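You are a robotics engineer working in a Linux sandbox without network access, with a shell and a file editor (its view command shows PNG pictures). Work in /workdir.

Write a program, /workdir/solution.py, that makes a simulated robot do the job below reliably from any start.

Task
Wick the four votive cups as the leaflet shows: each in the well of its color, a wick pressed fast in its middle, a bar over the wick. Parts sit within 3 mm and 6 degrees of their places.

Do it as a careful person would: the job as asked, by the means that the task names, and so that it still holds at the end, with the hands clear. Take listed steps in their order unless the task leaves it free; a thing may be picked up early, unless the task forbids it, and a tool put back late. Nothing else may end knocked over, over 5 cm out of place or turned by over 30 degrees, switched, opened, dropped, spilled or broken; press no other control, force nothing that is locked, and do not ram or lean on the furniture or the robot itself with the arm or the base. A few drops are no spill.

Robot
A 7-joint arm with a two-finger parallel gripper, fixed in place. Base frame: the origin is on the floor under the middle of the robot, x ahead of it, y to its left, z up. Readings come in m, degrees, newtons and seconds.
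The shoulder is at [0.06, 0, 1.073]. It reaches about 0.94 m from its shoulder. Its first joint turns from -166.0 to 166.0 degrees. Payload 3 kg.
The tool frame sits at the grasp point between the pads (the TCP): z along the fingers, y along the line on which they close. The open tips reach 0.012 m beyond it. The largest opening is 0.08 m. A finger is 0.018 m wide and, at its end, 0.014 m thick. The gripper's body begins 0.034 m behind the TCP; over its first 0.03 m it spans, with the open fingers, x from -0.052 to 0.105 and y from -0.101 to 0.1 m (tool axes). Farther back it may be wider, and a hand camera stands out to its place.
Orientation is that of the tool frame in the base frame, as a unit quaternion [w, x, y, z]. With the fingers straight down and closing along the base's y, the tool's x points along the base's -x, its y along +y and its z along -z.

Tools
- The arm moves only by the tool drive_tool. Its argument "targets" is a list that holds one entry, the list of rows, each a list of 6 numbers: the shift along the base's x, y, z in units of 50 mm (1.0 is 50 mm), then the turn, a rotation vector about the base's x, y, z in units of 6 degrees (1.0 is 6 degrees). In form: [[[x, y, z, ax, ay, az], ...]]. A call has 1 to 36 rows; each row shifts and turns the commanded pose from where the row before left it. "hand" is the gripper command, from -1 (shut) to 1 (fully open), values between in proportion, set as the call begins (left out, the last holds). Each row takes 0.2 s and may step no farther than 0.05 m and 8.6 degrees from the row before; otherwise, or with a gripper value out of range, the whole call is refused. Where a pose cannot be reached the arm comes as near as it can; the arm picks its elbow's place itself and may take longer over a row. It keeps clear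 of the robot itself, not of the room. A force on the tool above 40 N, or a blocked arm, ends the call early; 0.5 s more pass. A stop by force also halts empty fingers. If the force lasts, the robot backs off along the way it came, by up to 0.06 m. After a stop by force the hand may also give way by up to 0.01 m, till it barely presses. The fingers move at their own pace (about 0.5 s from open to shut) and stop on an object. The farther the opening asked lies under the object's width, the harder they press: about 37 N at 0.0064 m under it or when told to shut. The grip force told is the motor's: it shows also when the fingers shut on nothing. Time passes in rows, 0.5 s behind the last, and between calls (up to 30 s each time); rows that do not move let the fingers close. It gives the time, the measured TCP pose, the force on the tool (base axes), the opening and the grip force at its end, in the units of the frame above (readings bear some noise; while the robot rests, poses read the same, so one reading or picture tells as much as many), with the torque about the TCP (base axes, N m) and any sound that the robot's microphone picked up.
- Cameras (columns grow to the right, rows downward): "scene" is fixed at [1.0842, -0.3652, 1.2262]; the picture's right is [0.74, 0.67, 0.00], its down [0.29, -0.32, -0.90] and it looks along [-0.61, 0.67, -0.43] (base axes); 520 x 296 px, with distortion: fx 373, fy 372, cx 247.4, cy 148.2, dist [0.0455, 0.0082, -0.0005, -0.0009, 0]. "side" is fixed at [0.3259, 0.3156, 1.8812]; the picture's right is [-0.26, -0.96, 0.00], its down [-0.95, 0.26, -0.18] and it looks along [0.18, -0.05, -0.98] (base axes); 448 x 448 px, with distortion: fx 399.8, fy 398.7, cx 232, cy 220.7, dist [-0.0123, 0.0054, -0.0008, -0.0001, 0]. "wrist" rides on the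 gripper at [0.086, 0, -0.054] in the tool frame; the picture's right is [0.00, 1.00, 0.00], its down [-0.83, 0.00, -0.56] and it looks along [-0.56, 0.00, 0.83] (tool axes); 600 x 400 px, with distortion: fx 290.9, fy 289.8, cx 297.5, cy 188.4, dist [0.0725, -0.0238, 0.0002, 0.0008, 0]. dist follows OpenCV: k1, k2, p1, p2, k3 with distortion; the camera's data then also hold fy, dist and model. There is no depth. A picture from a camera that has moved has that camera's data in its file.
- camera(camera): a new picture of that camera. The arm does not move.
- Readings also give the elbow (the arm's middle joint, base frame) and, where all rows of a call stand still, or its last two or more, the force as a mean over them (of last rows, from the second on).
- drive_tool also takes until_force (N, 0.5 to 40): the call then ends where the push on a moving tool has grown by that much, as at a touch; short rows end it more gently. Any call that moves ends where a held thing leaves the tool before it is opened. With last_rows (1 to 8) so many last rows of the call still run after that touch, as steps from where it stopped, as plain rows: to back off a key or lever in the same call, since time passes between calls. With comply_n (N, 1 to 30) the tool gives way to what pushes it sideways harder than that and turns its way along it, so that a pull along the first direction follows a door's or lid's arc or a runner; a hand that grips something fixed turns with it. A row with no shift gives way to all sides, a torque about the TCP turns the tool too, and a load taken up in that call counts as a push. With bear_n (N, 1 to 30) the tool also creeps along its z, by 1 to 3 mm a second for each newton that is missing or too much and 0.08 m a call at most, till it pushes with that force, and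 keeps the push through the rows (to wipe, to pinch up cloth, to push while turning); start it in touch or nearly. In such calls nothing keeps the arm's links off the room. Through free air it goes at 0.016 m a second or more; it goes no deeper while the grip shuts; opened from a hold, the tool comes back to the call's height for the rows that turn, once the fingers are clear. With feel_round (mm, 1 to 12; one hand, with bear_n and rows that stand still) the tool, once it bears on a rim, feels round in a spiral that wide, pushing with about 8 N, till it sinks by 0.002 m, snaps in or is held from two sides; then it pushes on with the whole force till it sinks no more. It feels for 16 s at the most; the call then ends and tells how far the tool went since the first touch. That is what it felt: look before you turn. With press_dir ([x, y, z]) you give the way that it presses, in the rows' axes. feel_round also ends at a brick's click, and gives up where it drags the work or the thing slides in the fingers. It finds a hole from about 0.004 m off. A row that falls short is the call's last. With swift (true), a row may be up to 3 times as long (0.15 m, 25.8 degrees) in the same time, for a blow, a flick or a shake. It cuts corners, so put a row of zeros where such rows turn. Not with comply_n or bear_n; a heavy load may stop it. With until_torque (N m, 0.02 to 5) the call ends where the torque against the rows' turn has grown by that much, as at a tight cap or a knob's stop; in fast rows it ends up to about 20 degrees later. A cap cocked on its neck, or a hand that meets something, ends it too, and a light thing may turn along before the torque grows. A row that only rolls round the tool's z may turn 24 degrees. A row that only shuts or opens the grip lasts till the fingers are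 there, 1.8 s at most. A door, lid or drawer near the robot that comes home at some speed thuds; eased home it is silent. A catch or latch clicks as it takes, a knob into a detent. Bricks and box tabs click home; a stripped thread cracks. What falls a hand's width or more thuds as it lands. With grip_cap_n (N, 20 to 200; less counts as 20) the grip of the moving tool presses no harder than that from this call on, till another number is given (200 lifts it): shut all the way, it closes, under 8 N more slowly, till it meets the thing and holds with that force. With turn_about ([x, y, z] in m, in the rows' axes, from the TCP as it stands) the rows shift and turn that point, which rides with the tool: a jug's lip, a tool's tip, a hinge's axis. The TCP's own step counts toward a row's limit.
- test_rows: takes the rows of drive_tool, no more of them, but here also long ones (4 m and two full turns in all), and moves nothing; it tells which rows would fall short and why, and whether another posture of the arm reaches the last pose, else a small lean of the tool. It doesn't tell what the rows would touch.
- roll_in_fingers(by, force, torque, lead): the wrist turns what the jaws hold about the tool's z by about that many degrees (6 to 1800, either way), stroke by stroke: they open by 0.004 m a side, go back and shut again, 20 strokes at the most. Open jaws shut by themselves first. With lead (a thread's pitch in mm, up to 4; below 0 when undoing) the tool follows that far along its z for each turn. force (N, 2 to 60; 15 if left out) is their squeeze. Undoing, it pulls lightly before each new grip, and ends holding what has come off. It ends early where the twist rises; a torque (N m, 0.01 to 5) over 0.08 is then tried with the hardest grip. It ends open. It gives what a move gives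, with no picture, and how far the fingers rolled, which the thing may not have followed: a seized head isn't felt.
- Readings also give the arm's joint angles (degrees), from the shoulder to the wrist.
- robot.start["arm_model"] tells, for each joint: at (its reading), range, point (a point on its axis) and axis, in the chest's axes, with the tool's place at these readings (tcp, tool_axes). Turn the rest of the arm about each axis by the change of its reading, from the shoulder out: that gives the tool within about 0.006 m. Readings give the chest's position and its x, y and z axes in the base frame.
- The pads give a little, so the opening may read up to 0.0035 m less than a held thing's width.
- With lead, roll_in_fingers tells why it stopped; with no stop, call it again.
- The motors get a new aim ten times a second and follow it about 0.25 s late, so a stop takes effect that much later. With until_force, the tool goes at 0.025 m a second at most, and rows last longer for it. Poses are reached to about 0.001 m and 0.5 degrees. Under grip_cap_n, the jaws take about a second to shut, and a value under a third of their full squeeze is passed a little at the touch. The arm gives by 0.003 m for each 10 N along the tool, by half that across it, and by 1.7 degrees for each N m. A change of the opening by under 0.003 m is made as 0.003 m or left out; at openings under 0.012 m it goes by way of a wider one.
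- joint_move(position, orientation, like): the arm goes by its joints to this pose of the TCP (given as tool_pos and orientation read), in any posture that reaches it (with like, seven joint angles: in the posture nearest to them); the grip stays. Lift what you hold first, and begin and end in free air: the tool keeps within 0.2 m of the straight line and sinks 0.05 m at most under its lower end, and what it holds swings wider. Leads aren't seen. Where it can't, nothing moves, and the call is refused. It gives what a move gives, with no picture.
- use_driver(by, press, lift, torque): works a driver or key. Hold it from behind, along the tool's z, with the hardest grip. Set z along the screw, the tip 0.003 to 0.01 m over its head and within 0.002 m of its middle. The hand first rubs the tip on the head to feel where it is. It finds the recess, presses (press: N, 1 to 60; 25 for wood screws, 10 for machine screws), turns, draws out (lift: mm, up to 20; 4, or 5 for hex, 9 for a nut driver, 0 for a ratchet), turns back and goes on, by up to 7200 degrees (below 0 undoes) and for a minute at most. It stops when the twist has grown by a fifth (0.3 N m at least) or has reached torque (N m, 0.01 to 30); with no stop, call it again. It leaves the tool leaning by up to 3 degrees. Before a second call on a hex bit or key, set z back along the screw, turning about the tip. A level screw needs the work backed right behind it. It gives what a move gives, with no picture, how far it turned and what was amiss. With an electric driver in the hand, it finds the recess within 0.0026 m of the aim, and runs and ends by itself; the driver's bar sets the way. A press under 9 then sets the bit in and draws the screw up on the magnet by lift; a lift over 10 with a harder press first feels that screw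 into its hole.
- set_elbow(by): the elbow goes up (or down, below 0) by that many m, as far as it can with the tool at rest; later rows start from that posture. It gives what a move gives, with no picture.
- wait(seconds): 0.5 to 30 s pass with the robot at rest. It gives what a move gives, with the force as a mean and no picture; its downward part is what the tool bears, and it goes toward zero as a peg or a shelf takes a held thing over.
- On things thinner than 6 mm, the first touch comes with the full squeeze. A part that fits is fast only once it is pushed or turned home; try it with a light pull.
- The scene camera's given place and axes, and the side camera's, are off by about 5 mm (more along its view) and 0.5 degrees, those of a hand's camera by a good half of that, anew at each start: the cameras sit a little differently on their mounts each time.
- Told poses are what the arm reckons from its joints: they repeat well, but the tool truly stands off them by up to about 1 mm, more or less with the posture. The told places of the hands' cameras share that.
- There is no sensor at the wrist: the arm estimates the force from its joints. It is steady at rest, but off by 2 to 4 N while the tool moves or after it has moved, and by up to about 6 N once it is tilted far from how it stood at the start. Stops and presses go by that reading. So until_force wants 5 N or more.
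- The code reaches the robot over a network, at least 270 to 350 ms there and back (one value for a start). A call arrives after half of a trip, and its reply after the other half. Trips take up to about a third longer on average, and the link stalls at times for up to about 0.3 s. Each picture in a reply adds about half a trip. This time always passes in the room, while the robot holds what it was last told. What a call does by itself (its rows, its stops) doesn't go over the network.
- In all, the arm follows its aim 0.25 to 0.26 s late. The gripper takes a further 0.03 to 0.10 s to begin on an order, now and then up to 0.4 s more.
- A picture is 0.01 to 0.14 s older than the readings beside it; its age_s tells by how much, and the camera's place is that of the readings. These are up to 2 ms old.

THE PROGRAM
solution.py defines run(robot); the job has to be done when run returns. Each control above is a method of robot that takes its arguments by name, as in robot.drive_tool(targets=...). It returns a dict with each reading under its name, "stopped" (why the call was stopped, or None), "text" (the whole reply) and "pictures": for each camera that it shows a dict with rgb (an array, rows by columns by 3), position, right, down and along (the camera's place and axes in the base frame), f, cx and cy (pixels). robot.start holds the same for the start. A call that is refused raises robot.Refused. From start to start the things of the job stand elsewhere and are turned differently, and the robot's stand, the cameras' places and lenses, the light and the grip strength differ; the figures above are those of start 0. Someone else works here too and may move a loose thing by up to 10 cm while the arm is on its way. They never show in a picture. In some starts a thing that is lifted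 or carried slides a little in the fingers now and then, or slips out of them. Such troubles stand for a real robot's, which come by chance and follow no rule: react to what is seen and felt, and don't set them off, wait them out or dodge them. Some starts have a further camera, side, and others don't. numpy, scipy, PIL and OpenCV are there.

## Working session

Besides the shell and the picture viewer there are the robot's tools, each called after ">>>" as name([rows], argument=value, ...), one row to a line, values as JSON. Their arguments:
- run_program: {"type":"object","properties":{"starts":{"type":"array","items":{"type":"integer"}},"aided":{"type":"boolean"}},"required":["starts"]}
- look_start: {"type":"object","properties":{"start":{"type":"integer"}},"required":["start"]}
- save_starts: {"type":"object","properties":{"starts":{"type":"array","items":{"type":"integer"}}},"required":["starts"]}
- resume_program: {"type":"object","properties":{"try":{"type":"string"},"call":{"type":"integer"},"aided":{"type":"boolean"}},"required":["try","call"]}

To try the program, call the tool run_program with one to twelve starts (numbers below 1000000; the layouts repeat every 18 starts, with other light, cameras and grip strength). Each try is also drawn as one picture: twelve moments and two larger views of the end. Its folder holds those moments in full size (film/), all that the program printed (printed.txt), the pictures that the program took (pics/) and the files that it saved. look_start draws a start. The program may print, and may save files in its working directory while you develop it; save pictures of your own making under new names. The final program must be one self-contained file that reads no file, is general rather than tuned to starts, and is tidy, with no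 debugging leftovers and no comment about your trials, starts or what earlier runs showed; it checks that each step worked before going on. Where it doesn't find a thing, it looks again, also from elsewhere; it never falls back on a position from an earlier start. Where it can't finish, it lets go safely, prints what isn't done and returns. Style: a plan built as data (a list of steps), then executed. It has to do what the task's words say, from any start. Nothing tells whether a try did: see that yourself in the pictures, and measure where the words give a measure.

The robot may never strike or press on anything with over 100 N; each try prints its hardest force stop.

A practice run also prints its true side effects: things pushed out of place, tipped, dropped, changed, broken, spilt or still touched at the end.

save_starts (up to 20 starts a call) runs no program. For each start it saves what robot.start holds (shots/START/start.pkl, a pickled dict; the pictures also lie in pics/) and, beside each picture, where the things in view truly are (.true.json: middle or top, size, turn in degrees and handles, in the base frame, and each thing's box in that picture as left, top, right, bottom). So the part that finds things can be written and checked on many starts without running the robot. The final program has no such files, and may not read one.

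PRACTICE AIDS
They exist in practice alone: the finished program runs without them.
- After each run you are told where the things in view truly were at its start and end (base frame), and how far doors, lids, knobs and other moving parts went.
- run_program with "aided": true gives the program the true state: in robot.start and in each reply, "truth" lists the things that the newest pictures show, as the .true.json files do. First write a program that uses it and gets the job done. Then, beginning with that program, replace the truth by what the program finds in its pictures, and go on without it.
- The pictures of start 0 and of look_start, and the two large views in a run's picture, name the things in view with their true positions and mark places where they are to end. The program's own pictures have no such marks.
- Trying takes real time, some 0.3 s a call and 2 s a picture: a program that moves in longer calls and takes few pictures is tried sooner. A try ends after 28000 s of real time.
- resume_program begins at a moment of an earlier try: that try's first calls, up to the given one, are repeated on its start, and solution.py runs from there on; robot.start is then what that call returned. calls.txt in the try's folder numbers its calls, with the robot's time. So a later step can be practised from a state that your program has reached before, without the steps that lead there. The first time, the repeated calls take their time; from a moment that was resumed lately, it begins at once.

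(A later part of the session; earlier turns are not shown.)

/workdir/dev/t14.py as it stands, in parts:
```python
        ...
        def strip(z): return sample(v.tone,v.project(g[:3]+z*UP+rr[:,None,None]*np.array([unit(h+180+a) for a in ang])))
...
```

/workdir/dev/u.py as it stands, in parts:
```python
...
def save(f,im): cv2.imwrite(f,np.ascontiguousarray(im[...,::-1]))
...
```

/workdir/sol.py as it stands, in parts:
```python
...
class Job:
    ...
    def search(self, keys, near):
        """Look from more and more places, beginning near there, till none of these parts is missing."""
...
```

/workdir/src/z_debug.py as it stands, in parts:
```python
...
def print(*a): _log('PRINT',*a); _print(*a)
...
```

```bash
cd /workdir; ls -lt dev | head -70; ls runs | sed 's/_start.*//' | uniq -c | tr '\n' ';'; ls *.md *.txt 2>/dev/null
```

```text
total 55844
-rw-r--r-- 1 agent agent    49998 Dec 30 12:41 b_job_v5.py
-rw-r--r-- 1 agent agent    31917 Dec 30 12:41 a_vision_v5.py
-rw-r--r-- 1 agent agent      618 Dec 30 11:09 dl2.py
-rw-r--r-- 1 agent agent     1461 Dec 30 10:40 drop.py
-rw-r--r-- 1 agent agent     3922 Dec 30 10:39 t11.py
-rwxr-xr-x 1 agent agent      259 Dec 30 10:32 dl.sh
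-rw-r--r-- 1 agent agent    45633 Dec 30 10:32 b_job_v4.py
-rw-r--r-- 1 agent agent    30911 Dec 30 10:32 a_vision_v4.py
-rw-r--r-- 1 agent agent      836 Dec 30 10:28 t24.py
-rw-r--r-- 1 agent agent      842 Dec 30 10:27 t23.py
-rw-r--r-- 1 agent agent      348 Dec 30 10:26 at.py
-rw-r--r-- 1 agent agent      736 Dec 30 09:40 t22.py
-rw-r--r-- 1 agent agent     2025 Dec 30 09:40 t21.py
-rw-r--r-- 1 agent agent      598 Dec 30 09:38 t20.py
-rw-r--r-- 1 agent agent     1126 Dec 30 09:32 t19.py
-rw-r--r-- 1 agent agent     1530 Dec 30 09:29 t18.py
-rw-r--r-- 1 agent agent    39378 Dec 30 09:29 b_job_v3.py
-rw-r--r-- 1 agent agent    24986 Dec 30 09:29 a_vision_v3.py
-rw-r--r-- 1 agent agent     1110 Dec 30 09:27 crop.py
-rw-r--r-- 1 agent agent      445 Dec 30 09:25 fk.py
-rw-r--r-- 1 agent agent     1806 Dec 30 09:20 t17.py
-rw-r--r-- 1 agent agent      731 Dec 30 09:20 ds.py
-rw-r--r-- 1 agent agent     1293 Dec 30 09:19 t16.py
-rw-r--r-- 1 agent agent     1209 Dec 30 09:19 t15.py
-rw-r--r-- 1 agent agent     1710 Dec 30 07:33 judge.py
-rw-r--r-- 1 agent agent    24986 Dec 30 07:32 a_vision_v2.py
-rw-r--r-- 1 agent agent    38862 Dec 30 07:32 b_job_v2.py
-rw-r--r-- 1 agent agent     3695 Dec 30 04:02 exp10.py
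-rw-r--r-- 1 agent agent     2750 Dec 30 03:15 exp9.py
-rw-r--r-- 1 agent agent  1603092 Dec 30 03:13 o.png
-rw-r--r-- 1 agent agent      529 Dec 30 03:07 tr.py
-rw-r--r-- 1 agent agent     3252 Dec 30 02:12 exp8.py
-rw-r--r-- 1 agent agent     1737 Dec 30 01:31 probe.py
-rw-r--r-- 1 agent agent      969 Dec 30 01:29 t12.py
-rw-r--r-- 1 agent agent  1766184 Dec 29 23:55 a.png
-rw-r--r-- 1 agent agent    33711 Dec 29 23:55 b_job_v1.py
-rw-r--r-- 1 agent agent    23776 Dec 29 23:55 a_vision_v1.py
-rw-r--r-- 1 agent agent     2046 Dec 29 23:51 t13.py
-rw-r--r-- 1 agent agent     1256 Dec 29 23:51 t14.py
-rw-r--r-- 1 agent agent     1998 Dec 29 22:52 exp7.py
-rw-r--r-- 1 agent agent      553 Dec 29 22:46 t10.py
-rwxr-xr-x 1 agent agent      237 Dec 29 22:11 build.sh
-rw-r--r-- 1 agent agent     1966 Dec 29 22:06 t9.py
-rw-r--r-- 1 agent agent     1145 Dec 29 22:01 t8.py
-rw-r--r-- 1 agent agent    14101 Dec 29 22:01 vis.py
-rw-r--r-- 1 agent agent     2732 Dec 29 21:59 t7.py
-rw-r--r-- 1 agent agent     1713 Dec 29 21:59 plan.py
-rw-r--r-- 1 agent agent     1141 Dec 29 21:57 t6.py
-rw-r--r-- 1 agent agent     2625 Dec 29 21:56 mounts.pkl
-rw-r--r-- 1 agent agent     2046 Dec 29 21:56 t5.py
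-rw-r--r-- 1 agent agent 35807246 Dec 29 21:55 t4.pkl
-rw-r--r-- 1 agent agent     1088 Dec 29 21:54 t4.py
-rw-r--r-- 1 agent agent     1379 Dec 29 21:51 t3.py
-rw-r--r-- 1 agent agent     3861 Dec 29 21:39 collect.py
-rw-r--r-- 1 agent agent     2370 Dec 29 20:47 exp6.py
-rw-r--r-- 1 agent agent     1111 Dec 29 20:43 exp5.py
-rw-r--r-- 1 agent agent     4435 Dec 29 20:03 head.py
-rw-r--r-- 1 agent agent      842 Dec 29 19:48 exp4.py
-rw-r--r-- 1 agent agent      977 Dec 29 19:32 exp3.py
-rw-r--r-- 1 agent agent  2989174 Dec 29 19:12 b.png
-rw-r--r-- 1 agent agent     3394 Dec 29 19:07 exp2.py
-rw-r--r-- 1 agent agent     2958 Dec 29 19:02 exp.py
-rw-r--r-- 1 agent agent      693 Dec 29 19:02 t2.py
-rw-r--r-- 1 agent agent     7110 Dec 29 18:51 aided.py
-rw-r--r-- 1 agent agent     2048 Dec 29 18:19 base.py
-rw-r--r-- 1 agent agent     1089 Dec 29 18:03 t1.py
-rw-r--r-- 1 agent agent     1363 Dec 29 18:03 u.py
-rw-r--r-- 1 agent agent     1059 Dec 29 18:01 stat.py
      1 002;      1 003;      1 004;      1 005;      1 006;      1 007;      1 008;      1 009;      1 010;      1 011;      1 012;      1 013;      1 014;      2 015;      2 016;      1 017;      1 018;      1 019;      1 020;      1 021;      1 022;      1 023;      1 024;      1 025;      1 026;      1 027;      1 028;      1 029;      1 030;      1 031;      1 032;      9 033;      8 034;      4 035;      1 036;      6 037;      6 038;      5 039;     10 040;      6 041;     12 042;     12 043;      4 044;      6 045;     10 046;
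```

```bash
cd /workdir; python3 - <<'E'
import re,glob,collections
c=collections.Counter()
for f in sorted(glob.glob('runs/046*/out.txt')):
    for l in open(f):
        m=re.search(r'PULL (\w+) (\w+) ([\d.]+) (\w+) \[(.*)\]',l)
        if m:
            z=[float(x) if x.strip()!='None' else None for x in m.group(5).split(',')]
            if None in z: c['none']+=1; continue
            c[(m.group(2),m.group(4),round((z[1]-z[0])*1000))]+=1
for k in sorted(c,key=str): print(k,c[k])
E
grep -h "" runs/046_start134/trials.txt runs/046_start135/trials.txt
```

```text
('False', 'False', 0) 59
('False', 'False', 3) 1
('False', 'True', 2) 7
('False', 'True', 3) 33
('True', 'False', 0) 231
('True', 'False', 3) 1
('True', 'True', 0) 1
('True', 'True', 2) 8
('True', 'True', 3) 23
('True', 'True', 4) 4
["white", true, true, [108, [0.503, 0.084, 1.057]], [108, [0.5, 0.101, 1.052]], ["white votive cup", [-0.046, 0.547, 0.778], 0, [-0.046, 0.547, 0.795], 0, [-0.045, 0.547, 0.806], 0]]
["green", false, true, [107, [0.503, 0.085, 1.058]], [106, [0.498, 0.106, 1.049]], ["green votive cup", [0.027, 0.592, 0.778], 0, [0.028, 0.592, 0.796], 0, [0.028, 0.592, 0.806], 0]]
["blue", true, true, [108, [0.503, 0.084, 1.057]], [108, [0.5, 0.101, 1.052]], ["blue votive cup", [0.1, 0.638, 0.778], 0, [0.101, 0.638, 0.796], 0, [0.101, 0.639, 0.806], 0]]
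["red", true, true, [108, [0.503, 0.084, 1.058]], [108, [0.499, 0.1, 1.053]], ["red votive cup", [0.173, 0.683, 0.778], 0, [0.174, 0.683, 0.796], 0, [0.174, 0.683, 0.806], 0]]
["white", true, true, [108, [0.496, -0.118, 1.058]], [108, [0.499, -0.102, 1.051]], ["white votive cup", [0.467, 0.583, 0.778], 0, [0.466, 0.584, 0.795], 0, [0.466, 0.583, 0.806], 0]]
["green", true, true, [108, [0.495, -0.117, 1.058]], [108, [0.497, -0.101, 1.052]], ["green votive cup", [0.385, 0.554, 0.778], 0, [0.384, 0.554, 0.796], 0, [0.384, 0.554, 0.806], 0]]
["blue", true, true, [108, [0.495, -0.118, 1.056]], [108, [0.498, -0.102, 1.049]], ["blue votive cup", [0.304, 0.526, 0.778], 0, [0.304, 0.528, 0.796], 0, [0.304, 0.527, 0.806], 0]]
["red", false, true, [108, [0.495, -0.119, 1.059]], [72, [0.496, -0.097, 0.029]], ["red votive cup", [0.223, 0.498, 0.778], 0, [0.223, 0.499, 0.796], 0, [0.223, 0.499, 0.806], 0]]
```

```bash
cd /workdir; cat dev/exp10.py; cat dev/tr.py; for d in runs/040* runs/039* ; do echo $d; head -c 900 $d/trials.txt 2>/dev/null; done | head -80
```

```text
# ---- bench: ways of pressing, judged by tipping
def _tn(name,p):
    ts=sorted((t for t in _S['truth'] if name in t['name']),key=lambda t:apart(t['centre'],p)); return ts[0] if ts else None
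Z3=np.zeros(3)
def setup(robot,c='green'):
    j=Job(robot); a=j.arm; j.survey()
    for _ in range(3):
        try: j.seat_cup(c); break
        except Setback as e: print(e); j.break_off()
    j.fetch('wick'); j.hover(c,0.89)
    wick=j.line_up(lambda view,wick:j.measure_rim(c,view)[:3]-wick[:3],0.0012)
    a.shift((IN_PLACE['wick']+0.016-wick[2])*UP,0.01); a.ease(-0.013*UP); j.let_go(c)
    return j,a,level(j.well(c))
def tipping(j,a,c,w,tilt=46):
    a.drive([(w+0.83*UP-a.place,Z3)],rest=2,opening=0.072); a.shift(w+0.802*UP-a.place,0.01); a.grip(0)
    s0=a.stance; s1=raised(s0,0.90); az=azimuth(s0); s2=stance_at(around(0.55,az,0.95),s0[3],-tilt if abs(wrap(s0[3]-az))<100 else tilt)
    way=sweep(s0,raised(s0,0.82),0.006)+sweep(raised(s0,0.82),s1,0.03)+sweep(s1,s2); a.follow(way); j.look()
    cu=_tn(c,a.place); wk=_tn('wick',a.place); ok=abs(cu['tilt']-wk['tilt'])<4
    if a.opening<0.04: raise Setback('lost')
    a.follow(sweep(s2,s1)+sweep(s1,raised(s0,0.818),0.02)); a.shift(level(s0[:3]-a.place)); a.ease((s0[2]-0.001-a.place[2])*UP)
    if a.place[2]>s0[2]+0.003: a.feel_in(10,4)
    a.grip(0.066); a.shift(w+0.825*UP-a.place,0.01); 
    return ok,cu['tilt'],wk['tilt']
def rearm(j,a,w):
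    a.grip(0.02); a.shift(w+0.825*UP-a.place,0.01); a.grip(0)
    if a.opening<0.0012: raise Setback('no wick')
    a.drive([(np.array(x),Z3) for x in([0.003,0,0],[-0.006,0,0],[0.003,0,0],UP*0.01,UP*0.012)]); a.shift(w+0.828*UP-a.place,0.005); a.grip(0.016)
def top(j,a,w):
    side=0.007*unit(a.stance[3]+90)
    a.shift(w+0.853*UP-a.place,0.01); a.drive([(side,Z3)],rest=3,opening=0); a.shift(w+side+0.8475*UP-a.place,0.002,rest=2); f0=a.reading['force'][2]; F=[]
    for _ in range(14):
        a.shift(-0.0005*UP,0.0003,rest=2); F.append(round(a.reading['force'][2]-f0,1))
        if F[-1]>2.0: break
    a.shift(0.008*UP,0.004); a.grip(0.016); return F
UPPER=line([0,0,0.045],[0,0,0.072],20)
def rod_y(j,a,w):
    v=j.look(); y=v.tool_axes[:,1]; p0=w+0.758*UP
    s,q=fit(lambda s:[(v,posed(UPPER,np.r_[p0+s[0]*y,0,0,0]),WICK_WIDTH)],np.zeros(1),[0.003],(8,6,4,2,1.5))
    return float((p0+s[0]*y+0.066*UP-v.tool)@y),q
def trial(j,a,c,w,m):
    if m[0]=='R':
        F=top(j,a,w); a.shift(w+0.003*unit(a.stance[3]+90)+0.835*UP-a.place,0.006); a.grip(0); a.grip(0.016); F2=top(j,a,w) if m[1] else []
        return [F[-1],F2[-1:]],*tipping(j,a,c,w)
    F=top(j,a,w); a.shift(w+m[2]*UP-a.place,0.006); Y=[]
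    for _ in range(5):
        y,q=rod_y(j,a,w); Y.append(round(y*1000,2))
        if abs(y-m[1])<0.0002: break
        a.shift((y-m[1])*level(a.axes[:,1]))
    f0=np.array(a.reading['force']); a.drive([],rest=7 if m[3]<100 else 3,opening=0,grip_cap_n=m[3]); f1=np.array(a.reading['force']); st=a.reading['stopped']
    a.shift(0.0035*UP); yh,_=rod_y(j,a,w); cu=_tn(c,w); ok=cu['foot_top_z'][0]>0.7528
    a.drive([],rest=3,opening=0.016,grip_cap_n=200)
    return [Y[-1],F,Y,round(yh*1000,2),np.round(f1-f0,1).tolist(),bool(st)],ok
MODES=[('G',0,0.828,200),('G',0,0.828,20),('G',0,0.840,20),('G',0.0008,0.828,20),('R',1),('G',0,0.840,200)]
def _run(robot):
    j,a,w=setup(robot); out=open('trials.txt','w')
    for i in range(19):
        m=MODES[i%len(MODES)] if i<18 else ('R',0); rearm(j,a,w); out.write(_json.dumps([m,trial(j,a,'green',w,m)],default=lambda x:bool(x))+'\n'); out.flush()
def run(robot):
    R=_R(robot)
    try: _run(R)
    except Exception: _log(_tb.format_exc()); _print(_tb.format_exc()[-100:])
    _json.dump(np.array(_A).tolist(),open('aim.json','w'))
import sys,glob,json,collections
D=collections.defaultdict(lambda:collections.defaultdict(list))
for f in sorted(glob.glob(f'runs/{sys.argv[1]}_*/trials.txt')):
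    for l in open(f):
        m,r=json.loads(l); D[tuple(m)][f.split('/')[1][9:]].append(r)
for m,v in D.items():
    al=[r for x in v.values() for r in x if r]
    print(m,'%d/%d'%(sum(r[1] for r in al),len(al)),' | '.join(k+': '+' '.join('-' if r is None else ('T' if r[1] else 'f')+str(r[0][0] if isinstance(r[0],list) else r[0]) for r in x) for k,x in v.items()))
runs/040_start72
[["drop"], [[[0.599, 0.277, 0.778], 0, [0.6, 0.277, 0.796], 0, [0.6, 0.277, 0.806], 0], false, true, [108, [0.4, -0.296, 1.057]], [101, [0.412, -0.28, 1.048]]]]
[["rearm"], [[[0.593, 0.363, 0.778], 0, [0.593, 0.363, 0.795], 0, [0.593, 0.364, 0.806], 0], true, true, [108, [0.4, -0.295, 1.056]], [108, [0.411, -0.282, 1.051]]]]
[["plain"], [[[0.587, 0.448, 0.778], 0, [0.586, 0.449, 0.795], 0, [0.586, 0.448, 0.806], 0], true, true, [108, [0.401, -0.296, 1.058]], [108, [0.411, -0.282, 1.053]]]]
[["retop"], [[[0.58, 0.534, 0.778], 0, [0.58, 0.534, 0.795], 0, [0.58, 0.534, 0.806], 0], true, true, [108, [0.401, -0.295, 1.057]], [108, [0.411, -0.282, 1.053]]]]
runs/040_start74
[["rearm"], [[[0.349, 0.606, 0.778], 0, [0.349, 0.607, 0.795], 0, [0.349, 0.606, 0.806], 0], true, true, [108, [0.502, -0.086, 1.057]], [108, [0.504, -0.07, 1.051]]]]
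[["plain"], [[[0.285, 0.549, 0.778], 0, [0.285, 0.55, 0.795], 0, [0.285, 0.55, 0.806], 0], false, true, [107, [0.503, -0.085, 1.056]], [97, [0.506, -0.066, 1.047]]]]
[["retop"], [[[0.221, 0.493, 0.778], 0, [0.221, 0.493, 0.795], 0, [0.22, 0.493, 0.806], 0], true, true, [108, [0.503, -0.086, 1.056]], [108, [0.506, -0.07, 1.05]]]]
runs/040_start75
[["rearm"], [[[0.505, 0.484, 0.778], 0, [0.505, 0.484, 0.795], 0, [0.505, 0.484, 0.806], 0], true, true, [108, [0.482, -0.158, 1.057]], [108, [0.487, -0.143, 1.051]]]]
[["plain"], [[[0.458, 0.555, 0.778], 0, [0.457, 0.556, 0.796], 1, [0.457, 0.557, 0.806], 0], false, true, [108, [0.478, -0.17, 1.06]], [96, [0.523, -0.132, 0.005]]]]
[["drop"], [[[0.363, 0.699, 0.778], 0, [0.363, 0.699, 0.796], 0, [0.363, 0.698, 0.806], 0], false, true, [108, [0.483, -0.157, 1.057]], [98, [0.488, -0.139, 1.048]]]]
runs/040_start76
[["plain"], [[[-0.117, 0.665, 0.778], 0, [-0.118, 0.664, 0.795], 0, [-0.118, 0.665, 0.806], 0], false, true, [108, [0.492, 0.127, 1.058]], [101, [0.486, 0.145, 1.049]]]]
[["retop"], [[[-0.032, 0.665, 0.778], 0, [-0.032, 0.664, 0.796], 1, [-0.031, 0.665, 0.806], 0], false, true, [108, [0.492, 0.127, 1.058]], [99, [0.485, 0.144, 1.048]]]]
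[["drop"], [[[0.055, 0.667, 0.778], 0, [0.055, 0.666, 0.795], 0, [0.054, 0.666, 0.806], 0], true, true, [108, [0.492, 0.126, 1.057]], [108, [0.487, 0.142, 1.053]]]]
[["rearm"], [[[0.14, 0.668, 0.778], 0, [0.14, 0.669, 0.796], 0, [0.141, 0.669, 0.806], 0], true, true, [108, [0.492, 0.127, 1.056]], [108, [0.487, 0.142, 1.05]]]]
runs/040_start82
[["rearm"], [[[0.46, 0.52, 0.778], 0, [0.46, 0.52, 0.795], 0, [0.46, 0.52, 0.806], 0], false, true, [108, [0.469, -0.191, 1.058]], [103, [0.476, -0.173, 1.049]]]]
[["plain"], [[[0.412, 0.449, 0.778], 0, [0.412, 0.45, 0.795], 0, [0.413, 0.45, 0.806], 0], true, true, [108, [0.469, -0.19, 1.059]], [108, [0.475, -0.174, 1.053]]]]
[["retop"], [[[0.364, 0.378, 0.778], 0, [0.363, 0.379, 0.796], 0, [0.363, 0.379, 0.806], 0], true, true, [109, [0.469, -0.19, 1.058]], [109, [0.476, -0.174, 1.053]]]]
[["drop"], [[[0.316, 0.307, 0.778], 0, [0.316, 0.308, 0.795], 0, [0.316, 0.307, 0.806], 0], true, true, [108, [0.47, -0.189, 1.057]], [108, [0.476, -0.174, 1.053]]]]
runs/040_start83
[["retop"], [[[0.001, 0.597, 0.778], 0, [0.001, 0.597, 0.795], 0, [0.001, 0.597, 0.806], 0], true, true, [108, [0.509, 0.042, 1.056]], [108, [0.506, 0.059, 1.052]]]]
[["drop"], [[[0.087, 0.588, 0.778], 0, [0.086, 0.587, 0.795], 0, [0.086, 0.588, 0.806], 0], true, true, [108, [0.509, 0.043, 1.057]], [108, [0.506, 0.06, 1.053]]]]
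[["rearm"], [[[0.172, 0.58, 0.778], 0, [0.172, 0.58, 0.795], 0, [0.172, 0.58, 0.806], 0], true, true, [107, [0.509, 0.042, 1.055]], [107, [0.506, 0.059, 1.05]]]]
runs/040_start84
[["drop"], [[[0.004, 0.748, 0.778], 0, [0.004, 0.748, 0.795], 0, [0.005, 0.748, 0.806], 0], true, true, [108, [0.494, 0.125, 1.059]], [108, [0.488, 0.14, 1.053]]]]
[["rearm"], [[[0.02, 0.663, 0.778], 0, [0.019, 0.663, 0.795], 0, [0.019, 0.663, 0.806], 0], true, true, [108, [0.493, 0.125, 1.059]], [108, [0.488, 0.141, 1.054]]]]
[["plain"], [[[0.037, 0.579, 0.778], 0, [0.037, 0.579, 0.796], 0, [0.036, 0.579, 0.806], 0], false, true, [107, [0.494, 0.125, 1.056]], [100, [0.487, 0.144, 1.047]]]]
[["retop"], [[[0.053, 0.494, 0.778], 0, [0.052, 0.494, 0.795], 0, [0.052, 0.494, 0.806], 0], false, false, [0, [0.053, 0.495, 0.778]], [85, [0.558, 0.086, 0.013]]]]
runs/040_start86
[["drop"], [[[0.336, 0.637, 0.778], 0, [0.336, 0.637, 0.795], 0, [0.336, 0.637, 0.806], 0], false, true, [108, [0.497, -0.112, 1.058]], [101, [0.5, -0.093, 1.049]]]]
[["rearm"], [[[0.329, 0.551, 0.778], 0, [0.329, 0.551, 0.795], 0, [0.328, 0.551, 0.806], 0], true, true, [108, [0.497, -0.111, 1.058]], [108, [0.5, -0.095, 1.052]]]]
[["plain"], [[[0.322, 0.465, 0.778], 0, [0.322, 0.465, 0.795], 0, [0.321, 0.466, 0.806], 0], false, true, [108, [0.497, -0.111, 1.059]], [101, [0.5, -0.092, 1.051]]]]
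[["retop"], [[[0.316, 0.379, 0.778], 0, [0.326, 0.377, 0.791], 46, [0.319, 0.38, 0.813], 12], false, true, [108, [0.496, -0.112, 1.057]], [120, [0.504, -0.097, 1.027]]]]
runs/040_start88
[["rearm"], [[[-0.089, 0.69, 0.778], 0, [-0.089, 0.689, 0.795], 0, [-0.089, 0.689, 0.806], 0], false, true, [108, [0.495, 0.119, 1.056]], [105, [0.489, 0.135, 1.048]]]]
[["plain"], [[[-0.008, 0.662, 0.778], 0, [-0.008, 0.661, 0.796], 0, [-0.008, 0.661, 0.806], 0], true, true, [108, [0.497, 0.113, 1.057]], [108, [0.492, 0.129, 1.053]]]]
[["retop"], [[[0.073, 0.632, 0.778], 0, [0.072, 0.632, 0.795], 0, [0.072, 0.632, 0.806], 0], false, true, [108, [0.496, 0.116, 1.056]], [100, [0.49, 0.134, 1.047]]]]
[["drop"], [[[0.154, 0.604, 0.778], 0, [0.154, 0.603, 0.795], 0, [0.154, 0.603, 0.806], 0], true, true, [108, [0.496, 0.117, 1.055]], [108, [0.49, 0.133, 1.05]]]]
runs/040_start92
[["drop"], [[[0.414, 0.663, 0.778], 0, [0.414, 0.663, 0.796], 1, [0.414, 0.663, 0.806], 0], false, true, [108, [0.503, -0.086, 1.058]], [103, [0.505, -0.066, 1.049]]]]
[["rearm"], [[[0.35, 0.606, 0.778], 0, [0.351, 0.606, 0.795], 0, [0.351, 0.606, 0.806], 0], false, true, [108, [0.502, -0.085, 1.058]], [100, [0.506, -0.066, 1.049]]]]
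[["plain"], [[[0.285, 0.549, 0.778], 0, [0.285, 0.549, 0.796], 0, [0.286, 0.549, 0.806], 0], false, true, [108, [0.503, -0.085, 1.058]], [103, [0.505, -0.065, 1.048]]]]
[["retop"], [[[0.22, 0.493, 0.778], 0, [0.22, 0.493, 0.795], 0, [0.22, 0.492, 0.806], 0], true, true, [108, [0.503, -0.084, 1.058]], [108, [0.505, -0.068, 1.052]]]]
runs/039_start72
[["pull", "open"], [2, false, 46, 71]]
[["press", 0.002], [3.1, true, 46, 46]]
[["top", 0.002], [[4.1, 0.8453], false, 46, 72]]
[["pull", "lower"], [4, true, 46, 46]]
[["press", 0.004], [3.7, true, 45, 45]]
[["top", 0.004], [[0.5, 0.8415], false, 46, 72]]
[["topf", 10], [[2.1, 0.8431], false, 46, 73]]
[["none", 0], [null, false, 46, 73]]
[["press", 0.001], [1.9, false, 46, 73]]
[["top", 0.001], [[1.9, 0.845], true, 46, 46]]
[["pull", "open"], [4, true, 46, 46]]
[["press", 0.002], [4.3, false, 46, 71]]
[["top", 0.002], [[4.4, 0.8452], true, 46, 46]]
[["pull", "lower"], null]
[["press", 0.004], [8.2, true, 46, 46]]
[["top", 0.004], [[7.3, 0.8449], false, 45, 70]]
[["topf", 10], [[1.8, 0.8382], false, 46, 72]]
[["none", 0], [null, false, 45, 72]]
[["press", 0.001], [2.2, false, 46, 72]]
[["top", 0.001], [[4.4, 0.8451], true, 46, 46]]
[["pull", "open"], [0, true, 46, 46]]
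[["press", 0.002], runs/039_start74
[["pull", "open"], [0, true, 46, 46]]
[["press", 0.002], [3.3, true, 46, 46]]
[["top", 0.002], [[2.5, 0.8436], false, 47, 74]]
[["pull", "lower"], [0, false, 46, 73]]
[["press", 0.004], [7.2, true, 47, 47]]
[["top", 0.004], [[1.8, 0.8409], false, 47, 74]]
[["topf", 10], [[1.1, 0.843], false, 47, 74]]
[["none", 0], [null, false, 47, 74]]
[["press", 0.001], [2.2, true, 47, 47]]
[["top", 0.001], [[2.2, 0.8451], true, 46, 46]]
```

View /workdir/start0/pics/000_scene.png

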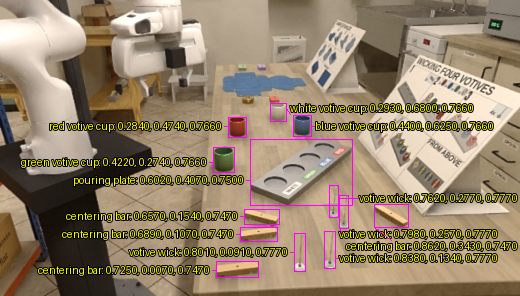

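```bash
cd /workdir; ls; ls runs/002* runs/003* runs/004* | head -60; cat dev/exp.py | head -70
```

```text
dev
pics
runs
shots
sol.py
solution.py
src
start0
runs/002_start3:
pics

runs/003_start3:
calls.txt
film
film.png
pics
printed.txt
solution.py

runs/004_start3:
calls.txt
film
film.png
pics
printed.txt
solution.py
import numpy as np, json, pickle
from scipy.spatial.transform import Rotation as Rot
from PIL import Image
def quat2R(q): return Rot.from_quat([q[1],q[2],q[3],q[0]]).as_matrix()
def down(yaw,tilt=0):
    # camera looks toward heading yaw; tilt>0 leans the fingers outward
    R0=np.diag([-1.,1,-1])
    return Rot.from_euler('z',yaw,degrees=True).as_matrix()@Rot.from_euler('y',-tilt,degrees=True).as_matrix()@R0
CAMP=np.array([0.086,0,-0.054]); CAMA=np.array([-0.5612,0,0.8277])
class A:
    verbose=False
    def __init__(s,robot):
        s.r=robot; s.last=robot.start
        s.p=np.array(s.last['tool_pos']); s.R=quat2R(s.last['orientation'])
    def go(s,p,R=None,step=0.04,hold=1,**kw):
        R=s.R if R is None else R
        d=np.array(p)-s.p; rv=Rot.from_matrix(R@s.R.T).as_rotvec(degrees=True)
        n=int(max(1,np.ceil(np.linalg.norm(d)/step),np.ceil(np.linalg.norm(rv)/8)))
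        rows=[list(d/n/0.05)+list(rv/n/6)]*n+[[0]*6]*hold
        while rows:
            s.last=s.r.drive_tool(targets=[rows[:36]],**kw); rows=rows[36:]
        s.p=np.array(s.last['tool_pos']); s.R=quat2R(s.last['orientation'])
        l=s.last
        if s.verbose: print('go',np.round(p,4),l['tool_pos'],'F',l['force'],'op',l['opening'],(l['stopped'] or '')[:20])
        return l
    def view(s,tgt,yaw,tilt,dist,**kw):
        R=down(yaw,tilt)
        c=np.array(tgt)-dist*R@CAMA
        s.go(c-R@CAMP,R,**kw)
        return s.r.camera(camera='wrist')
def T(l,name,near=None):
    ts=[t for t in l['truth'] if name in t['name']]
    if near is not None: ts.sort(key=lambda t:np.linalg.norm(np.array(t['centre'][:2])-near[:2]))
    return ts[0] if ts else None
def show(a,*names):
    l=a.r.camera(camera='wrist')
    for n in names:
        t=T(l,n,a.p); print('   truth',n,t and (t['centre'],t['yaw'],t['tilt'],t['foot_top_z']))
    return l
def snd(a):
    for x in a.last['text'].split('\n'):
        if not any(x.startswith(k) for k in ('time_s','tool_pos','orient','force','moment','opening','grasp','joint','elbow','chest')): print('      >',x)
def run(robot):
    a=A(robot); R=a.R; cup=a.p*[1,1,0]+[0,0.0005,0]
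    def st(tag): l=a.last; print(tag,np.round((a.p-cup)*1000,1).tolist(),l['force'],[x for x in l['text'].split('\n') if 'heard' in x or 'went' in x])
    def rel(d,n=1,hold=2,**kw):
        a.last=robot.drive_tool(targets=[[list(np.array(d)/n/0.05)+[0,0,0]]*n+[[0]*6]*hold],**kw); a.p=np.array(a.last['tool_pos'])
    def lift():
        rel([0,0,0.004],3)
        l=robot.camera(camera='wrist'); ok=T(l,'cup',a.p)['foot_top_z'][0]>0.7535; w=T(l,'wick',a.p); print('     STUCK' if ok else '     loose',w['centre'],w['tilt'],T(l,'cup',a.p)['centre'])
        return ok
    for d,hold in PLAN:
        a.go(cup+[0,0,0.833],R,step=0.01)
        rel([0,0,-0.025],13,0,until_force=5); st('touch')
        rel([0,0,-d],5,hold); st('  push %g %d'%(d,hold))
        rel([0,0,d],5)
        if lift(): return
        a.go(cup+[0,0,0.845],R,step=0.01)
```

```bash
cd /workdir; ls runs/003_start3/pics | head -30; ls pics shots | head -30; python3 -c "
from PIL import Image
import glob
fs=sorted(glob.glob('runs/003_start3/pics/*wrist.png'))[:8]
W=Image.new('RGB',(1200,400*((len(fs)+1)//2)))
for i,f in enumerate(fs): W.paste(Image.open(f),(600*(i%2),400*(i//2)))
W.save('/tmp/a.png'); print(fs)"
```

```text
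000_scene.json
000_scene.png
000_side.json
000_side.png
000_wrist.json
000_wrist.png
002_wrist.json
002_wrist.png
004_wrist.json
004_wrist.png
007_wrist.json
007_wrist.png
009_wrist.json
009_wrist.png
012_wrist.json
012_wrist.png
014_wrist.json
014_wrist.png
017_wrist.json
017_wrist.png
022_wrist.json
022_wrist.png
024_wrist.json
024_wrist.png
028_wrist.json
028_wrist.png
030_wrist.json
030_wrist.png
034_wrist.json
034_wrist.png
pics:

shots:
0
1
10
11
12
13
14
15
16
17
2
3
4
5
6
7
8
9
['runs/003_start3/pics/000_wrist.png', 'runs/003_start3/pics/002_wrist.png', 'runs/003_start3/pics/004_wrist.png', 'runs/003_start3/pics/007_wrist.png', 'runs/003_start3/pics/009_wrist.png', 'runs/003_start3/pics/012_wrist.png', 'runs/003_start3/pics/014_wrist.png', 'runs/003_start3/pics/017_wrist.png']
```

View /tmp/a.png

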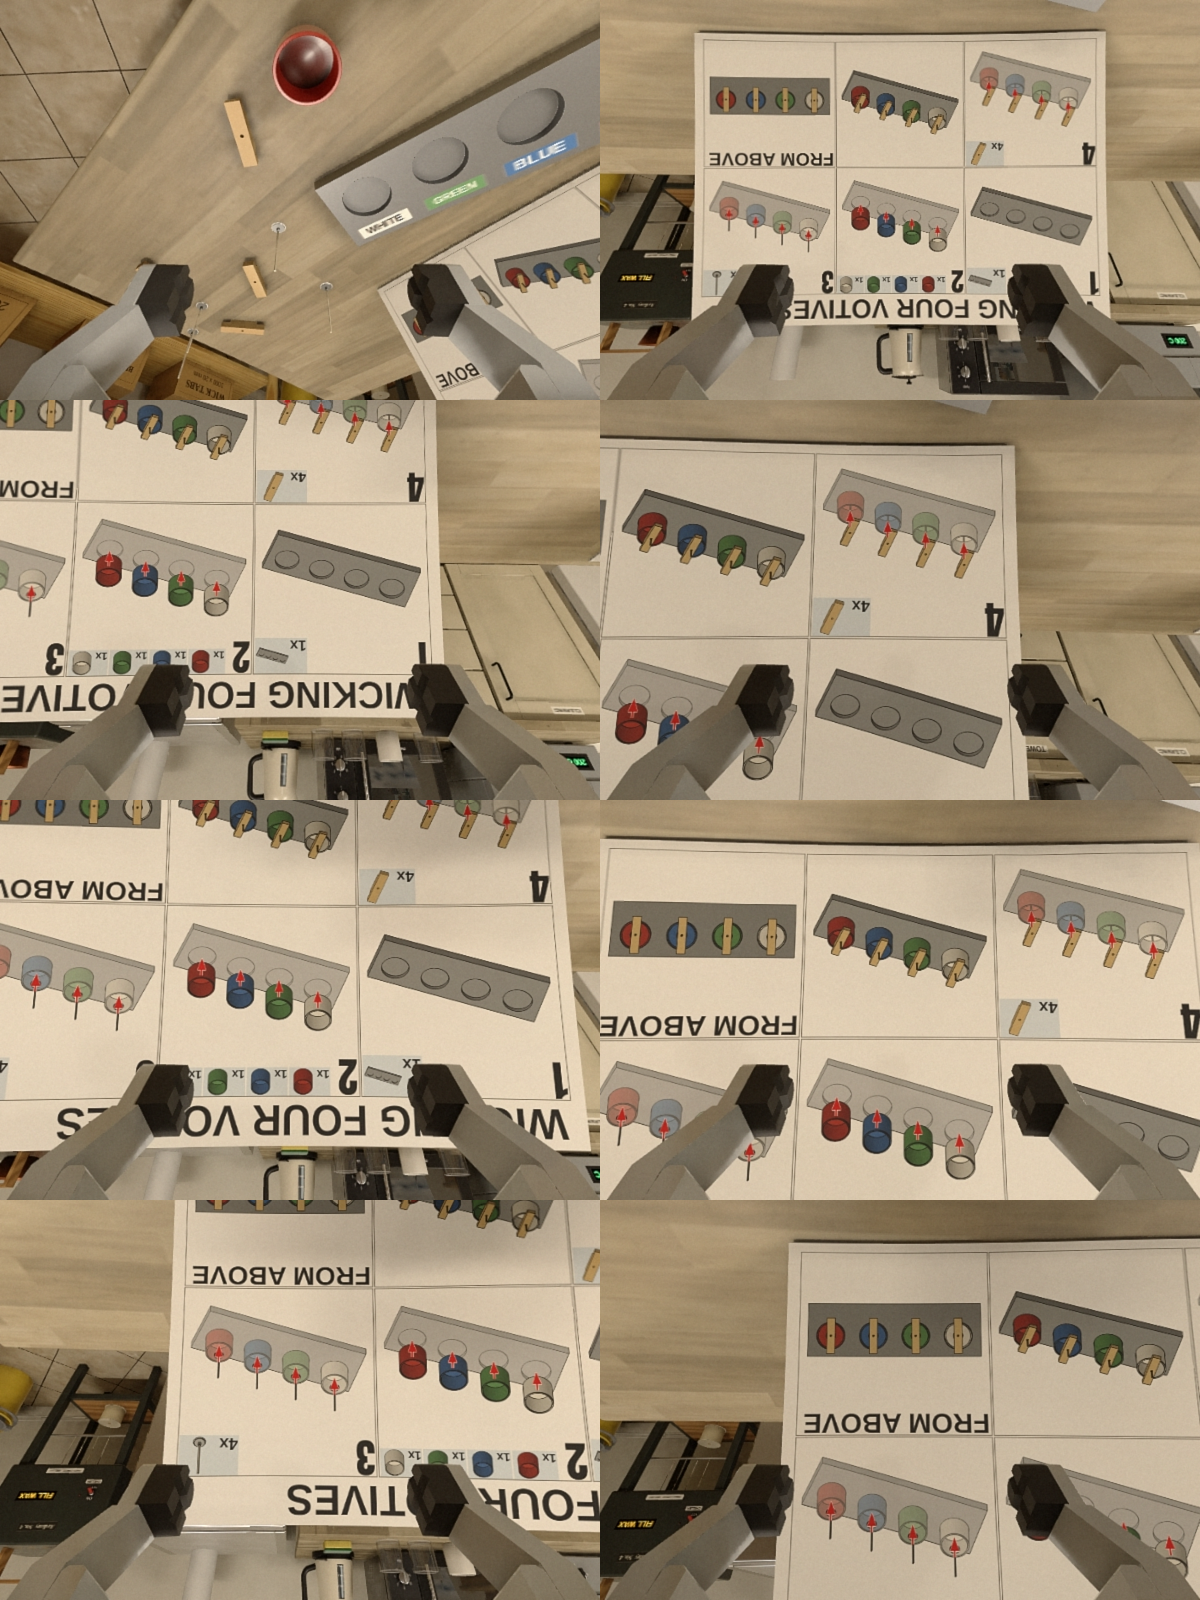

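```bash
cd /workdir; python3 dev/tr.py 041 2>&1 | cut -c1-400; for d in runs/041*; do echo $d; cut -c1-200 $d/trials.txt | head -19; done | head -70
```

```text
('G', 0, 0.828, 200) 7/16 72: f0.51 f0.66 f0.17 | 74: f-0.26 f-0.17 T0.06 | 76: f-0.44 T0.2 f-0.04 | 82: T0.01 f0.35 | 86: f0.45 T0.28 T-0.13 | 92: T0.49 T-0.54
('G', 0, 0.828, 20) 7/16 72: f0.66 f0.84 f0.13 | 74: T0.68 T-0.05 T0.5 | 76: T0.1 f-0.03 f-0.44 | 82: f0.23 T-0.28 | 86: T0.03 f-0.59 f-0.03 | 92: f0.35 T-0.29
('G', 0, 0.84, 20) 12/16 72: f0.16 T0.01 T-0.09 | 74: T0.08 f0.13 f0.93 | 76: T0.04 f0.07 T0.38 | 82: T-0.01 T0.19 | 86: T-1.12 T-0.61 T-0.06 | 92: T-0.23 T-0.12
('G', 0.0008, 0.828, 20) 6/16 72: T0.88 T0.75 T0.59 | 74: f1.38 T0.95 f1.29 | 76: f1.12 f0.85 f0.86 | 82: T0.54 f0.64 | 86: T0.81 f1.35 f1.4 | 92: f1.56 f0.44
('R', 1) 10/14 72: T2.7 f2.9 f3.1 | 74: T2.1 T2.2 T2.1 | 76: f2.7 T2.2 T2.4 | 82: T2.7 | 86: T2.1 f2.3 T3.9 | 92: T2.9
('G', 0, 0.84, 200) 8/14 72: f0.02 f0.49 T0.02 | 74: T-0.08 f-0.17 f-0.33 | 76: T-0.35 T-0.09 f-0.24 | 82: T-0.2 | 86: T-0.93 f-0.19 T-0.14 | 92: T-0.67
('R', 0) 1/4 72: f2.2 | 74: f2.1 | 76: T2.3 | 86: f2.4
runs/041_start72
[["G", 0, 0.828, 200], [[0.51, [0.1, -0.4, -0.3, -0.6, -0.5, -0.6, 1.1, 0.9, 1.8, 4.3], [0.51, 0.48, -0.83, 0.52, 0.51], 0.58, [-0.2, -0.2, 0.4], false], false]]
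[["G", 0, 0.828, 20], [[0.66, [0.0, 0.0, 0.0, 0.1, 0.7, 0.7, 1.6, 1.7, 2.8], [0.66, 0.65, -0.67, -0.67, 0.66], 0.6, [1.6, 0.0, 0.1], false], false]]
[["G", 0, 0.84, 20], [[0.16, [-0.1, 0.1, 0.2, 0.1, 0.8, 0.7, 2.0, 2.1], [-0.34, -0.35, -0.37, 0.16], 0.59, [-0.2, -0.1, 0.1], false], false]]
[["G", 0.0008, 0.828, 20], [[0.88, [0.1, 0.6, 0.6, 0.5, 0.3, 0.3, 2.8], [-1.74, 0.88], 0.67, [0.0, 0.4, 0.1], false], true]]
[["R", 1], [[2.7, [3.0]], true, 46, 46]]
[["G", 0, 0.84, 200], [[0.02, [0.0, 0.2, 0.2, 0.2, 0.9, 1.0, 3.0], [0.02], 0.55, [0.1, -0.4, 0.0], false], false]]
[["G", 0, 0.828, 200], [[0.66, [0.0, 0.0, -0.7, -0.6, 1.1, 1.5, 1.9, 2.3], [0.68, -0.29, -0.27, -0.3, 0.66], 0.61, [0.0, 0.1, 0.0], false], false]]
[["G", 0, 0.828, 20], [[0.84, [0.8, 0.8, 0.7, 0.6, 0.6, 1.3, 2.4], [-0.64, -0.61, 0.81, -0.51, 0.84], 0.58, [0.4, -0.7, -0.2], false], false]]
[["G", 0, 0.84, 20], [[0.01, [0.0, -0.2, -0.2, 0.0, 0.1, 0.0, 2.1], [0.01], 0.49, [0.0, -0.2, 0.0], false], true]]
[["G", 0.0008, 0.828, 20], [[0.75, [-0.3, -0.3, -0.2, -0.2, -0.3, 1.4, 1.6, 1.5, 2.6], [0.75], 0.66, [0.0, 0.1, -0.1], false], true]]
[["R", 1], [[2.9, [3.3]], false, 46, 72]]
[["G", 0, 0.84, 200], [[0.49, [-0.1, 0.0, 0.0, 2.6], [0.46, 0.45, -0.38, -0.41, 0.49], 0.41, [0.0, 0.0, 0.0], false], false]]
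[["G", 0, 0.828, 200], [[0.17, [-0.1, 0.2, 0.2, 0.0, 0.0, 0.1, 1.9, 1.3, 2.7], [0.17], 0.62, [-0.1, 0.0, 0.0], false], false]]
[["G", 0, 0.828, 20], [[0.13, [-0.3, -0.3, -0.4, 0.2, 0.2, 0.3, 1.4, 1.8, 4.0], [0.13], 0.58, [-0.1, 0.1, -0.2], false], false]]
[["G", 0, 0.84, 20], [[-0.09, [0.0, 0.0, 0.2, 0.3, 0.2, 0.2, 0.2, 2.8], [-0.81, -0.09], 0.5, [0.0, -0.2, 0.0], false], true]]
[["G", 0.0008, 0.828, 20], [[0.59, [0.2, 0.1, 0.2, 0.1, 0.0, 1.7, 1.8, 2.4], [-0.17, 0.58, 0.59, 0.59, 0.59], 0.66, [0.2, 0.0, 0.7], false], true]]
[["R", 1], [[3.1, [2.2]], false, 45, 71]]
[["G", 0, 0.84, 200], [[0.02, [0.1, 0.1, 0.3, 0.3, 0.6, 0.7, 0.6, 2.5], [-1.31, 0.02], 0.52, [0.0, -0.4, 0.1], false], true]]
[["R", 0], [[2.2, []], false, 46, 72]]
runs/041_start74
[["G", 0, 0.828, 200], [[-0.26, [-0.4, -0.4, -0.4, 0.8, 0.8, 0.5, 0.5, 0.5, 1.8, 2.8], [0.23, 0.23, -0.47, -0.3, -0.26], -0.06, [-0.2, -0.3, 0.1], false], false]]
[["G", 0, 0.828, 20], [[0.68, [0.0, -0.7, -0.7, 0.0, 0.0, 0.0, 1.2, 1.3, 2.8], [0.67, 0.69, -0.44, -0.44, 0.68], -0.04, [0.4, -0.4, -1.2], false], true]]
[["G", 0, 0.84, 20], [[0.08, [0.8, 0.8, 0.5, 0.5, 0.5, 0.4, 0.4, 2.0, 2.2], [0.76, -0.28, -0.33, 0.08], -0.0, [0.2, -0.3, -0.1], false], true]]
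[["G", 0.0008, 0.828, 20], [[1.38, [0.1, 2.5], [-0.49, 1.43, 0.49, 0.49, 1.38], -0.03, [0.1, 0.0, 0.0], false], false]]
[["R", 1], [[2.1, [2.1]], true, 46, 46]]
[["G", 0, 0.84, 200], [[-0.08, [-0.1, -0.1, 0.0, 0.1, 1.7, 1.7, 1.8, 1.7, 1.9, 2.5], [1.04, -0.08], 0.02, [-1.0, 1.2, 1.3], false], true]]
[["G", 0, 0.828, 200], [[-0.17, [-0.5, -0.5, -0.5, 1.3, 1.2, 4.0], [-0.17], -0.06, [0.4, 0.4, 0.0], false], false]]
[["G", 0, 0.828, 20], [[-0.05, [0.0, -0.3, -0.3, -0.3, -0.2, -0.2, 1.5, 1.9, 1.9, 4.1], [0.64, -0.36, -0.05], -0.01, [-0.3, 0.4, 0.2], false], true]]
[["G", 0, 0.84, 20], [[0.13, [-0.5, -0.4, -0.5, -0.6, -0.6, -0.2, -0.2, -0.2, 1.9, 1.9, 4.2], [0.13], 0.03, [0.0, 0.1, 0.0], false], false]]
[["G", 0.0008, 0.828, 20], [[0.95, [0.0, 1.3, 1.3, 1.3, 0.0, 0.0, 1.3, 1.3, 3.1], [-0.18, 0.95], 0.04, [-0.4, -0.3, -0.3], false], true]]
[["R", 1], [[2.2, [2.7]], true, 46, 46]]
[["G", 0, 0.84, 200], [[-0.17, [0.0, 0.0, 0.7, 0.7, -0.1, 0.0, -0.1, 0.7, 0.7, 2.5], [-0.17], 0.04, [0.0, 0.1, 0.0], false], false]]
[["G", 0, 0.828, 200], [[0.06, [0.0, -0.1, -0.1, -0.1, -0.1, 0.0, 1.8, 2.6], [0.06], 0.03, [0.9, -0.7, 0.1], false], true]]
[["G", 0, 0.828, 20], [[0.5, [0.0, 0.8, 0.8, 0.8, 0.8, 0.8, 1.0, 0.6, 2.4], [-0.23, -0.24, -0.23, 0.42, 0.5], 0.2, [0.3, 1.0, 0.0], false], true]]
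[["G", 0, 0.84, 20], [[0.93, [0.1, -0.3, -0.3, -0.3, -1.0, -1.0, 1.2, 1.6, 1.2, 3.3], [0.95, -0.22, -0.23, -0.23, 0.93], 0.03, [1.7, 1.4, -0.8], false], false]]
[["G", 0.0008, 0.828, 20], [[1.29, [0.0, 0.7, 0.7, 0.7, 0.6, 0.6, 2.6], [0.12, 1.25, 0.07, 1.26, 1.29], 0.04, [0.0, 0.0, 0.0], false], false]]
[["R", 1], [[2.1, [2.9]], true, 46, 46]]
[["G", 0, 0.84, 200], [[-0.33, [0.0, -0.2, -0.2, -0.2, 0.5, 0.5, 0.4, 0.5, 2.0, 1.6, 3.9], [0.25, 0.24, 0.24, -0.31, -0.33], 0.07, [-0.1, -0.1, -0.3], false], false]]
[["R", 0], [[2.1, []], false, 46, 73]]
runs/041_start76
[["G", 0, 0.828, 200], [[-0.44, [0.1, 0.1, 0.5, 0.6, 0.5, 1.4, 1.6, 3.0], [-0.38, 0.35, 0.35, -0.41, -0.44], -0.31, [0.1, 0.1, 0.1], false], false]]
[["G", 0, 0.828, 20], [[0.1, [0.4, 0.5, 0.4, -0.1, -0.1, 0.9, 0.8, 2.0, 2.4], [0.1], -0.31, [-0.4, -0.4, -0.2], false], true]]
[["G", 0, 0.84, 20], [[0.04, [-0.2, -0.3, -0.3, -0.5, -0.7, 1.2, 1.7, 2.5], [0.61, 0.61, 0.04], -0.02, [0.9, -0.3, -0.4], false], true]]
[["G", 0.0008, 0.828, 20], [[1.12, [0.1, 0.1, 0.0, -0.3, -0.1, -0.1, -0.1, 2.4], [-0.4, 1.19, 1.17, -0.21, 1.12], -0.21, [-0.5, -0.2, 0.0], false], false]]
[["R", 1], [[2.7, [2.1]], false, 46, 73]]
[["G", 0, 0.84, 200], [[-0.35, [-0.1, -0.2, -0.2, -0.2, -0.3, 0.8, 0.7, 2.2], [0.29, 0.28, 0.28, -0.35, -0.35], -0.24, [-0.8, -0.2, 0.4], false], true]]
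[["G", 0, 0.828, 200], [[0.2, [0.1, -0.2, -0.4, -0.3, 0.7, 0.9, 2.3], [0.22, 0.2, 0.2], -0.37, [0.3, -0.1, -0.2], false], true]]
[["G", 0, 0.828, 20], [[-0.03, [-0.2, 0.2, 0.2, 0.2, 1.6, 1.5, 2.7], [-0.03], -0.54, [0.0, 0.4, -0.2], false], false]]
[["G", 0, 0.84, 20], [[0.07, [-0.1, -0.1, -0.4, -0.4, 0.2, 0.2, 2.0, 1.7, 1.8, 3.7], [0.07], -0.07, [0.1, 0.0, 0.2], false], false]]
[["G", 0.0008, 0.828, 20], [[0.85, [0.2, 0.3, 0.2, 1.0, 0.9, 1.9, 2.0, 3.3], [-0.51, 0.85], -0.23, [-0.2, 0.0, -0.1], false], false]]
[["R", 1], [[2.2, [2.7]], true, 46, 46]]
[["G", 0, 0.84, 200], [[-0.09, [0.1, 0.2, 0.3, 0.2, 0.6, 0.4, 2.5], [-0.09], -0.25, [-0.2, 0.2, 0.4], false], true]]
[["G", 0, 0.828, 200], [[-0.04, [0.1, 0.6, 0.5, 1.2, 1.5, 1.2, 3.2], [-0.97, 0.44, 0.47, -0.04], -0.5, [0.1, -0.2, 0.0], false], false]]
[["G", 0, 0.828, 20], [[-0.44, [0.0, -0.2, -0.1, -0.1, -0.2, 1.2, 1.5, 3.0], [-0.46, 0.3, 0.26, -0.44, -0.44], -0.13, [-0.1, -0.1, 0.0], false], false]]
[["G", 0, 0.84, 20], [[0.38, [0.0, 0.4, 0.3, 0.4, 0.4, 0.6, 2.3], [0.37, 0.36, -0.97, 0.36, 0.38], -0.09, [0.3, -0.1, 0.0], false], true]]
[["G", 0.0008, 0.828, 20], [[0.86, [-0.1, 0.0, 0.3, 0.5, 0.3, 0.6, 0.8, 2.6], [-0.4, 0.86], -0.08, [0.3, -0.3, 1.9], false], false]]
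[["R", 1], [[2.4, [2.3]], true, 46, 46]]
[["G", 0, 0.84, 200], [[-0.24, [0.0, -0.1, -0.5, -0.6, 0.3, 0.4, 1.9, 1.7, 4.0], [0.47, -0.29, -0.28, 0.49, -0.24], -0.25, [-0.7, -0.6, 0.2], false], false]]
[["R", 0], [[2.3, []], true, 46, 46]]
runs/041_start82
[["G", 0, 0.828, 200], [[0.01, [-0.4, -0.4, -0.4, -0.2, -0.4, -0.4, 1.9, 2.1], [0.57, -0.41, -0.43, 0.55, 0.01], 0.13, [-0.6, -0.2, 0.2], false], true]]
[["G", 0, 0.828, 20], [[0.23, [0.4, 0.5, 0.4, 0.9, 0.8, 0.9, 0.8, 0.8, 3.0], [-0.38, 0.21, 0.21, 0.21, 0.23], 0.21, [0.1, 0.0, -0.1], false], false]]
[["G", 0, 0.84, 20], [[-0.01, [0.0, 0.0, 0.3, 0.2, 0.5, 0.5, 0.6, 2.8], [-0.01], 0.15, [-0.4, -0.4, -0.1], false], true]]
[["G", 0.0008, 0.828, 20], [[0.54, [0.0, 0.3, 0.5, 0.5, 0.1, 0.0, 0.1, 0.1, 2.1], [0.52, 0.55, 1.49, 0.53, 0.54], 0.24, [0.4, -0.4, -0.9], false], true]]
[["R", 1], [[2.7, [2.8]], true, 46, 46]]
[["G", 0, 0.84, 200], [[-0.2, [-0.1, -0.3, -0.5, -0.1, 0.1, 0.0, 1.6, 2.1], [-0.22, -0.2], 0.17, [-0.2, -0.4, -0.1], false], true]]
[["G", 0, 0.828, 200], [[0.35, [-0.2, -0.1, 0.0, 0.0, 0.0, -0.1, 1.3, 1.6, 1.6, 3.7], [0.39, 0.37, 0.39, -0.55, 0.35], 0.6, [0.3, 0.1, -1.2], false], false]]
[["G", 0, 0.828, 20], [[-0.28, [-0.5, -0.4, -0.4, -0.5, -0.3, 1.1, 0.8, 1.0, 1.6, 2.2], [-0.27, -0.28, -0.3, 0.65, -0.28], 0.56, [0.2, 0.4, 0.2], false], true]]
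[["G", 0, 0.84, 20], [[0.19, [0.2, 0.5, 0.4, 0.5, 1.1, 1.3, 3.4], [1.33, 0.24, 0.19], 0.19, [0.1, -0.1, 0.1], false], true]]
```

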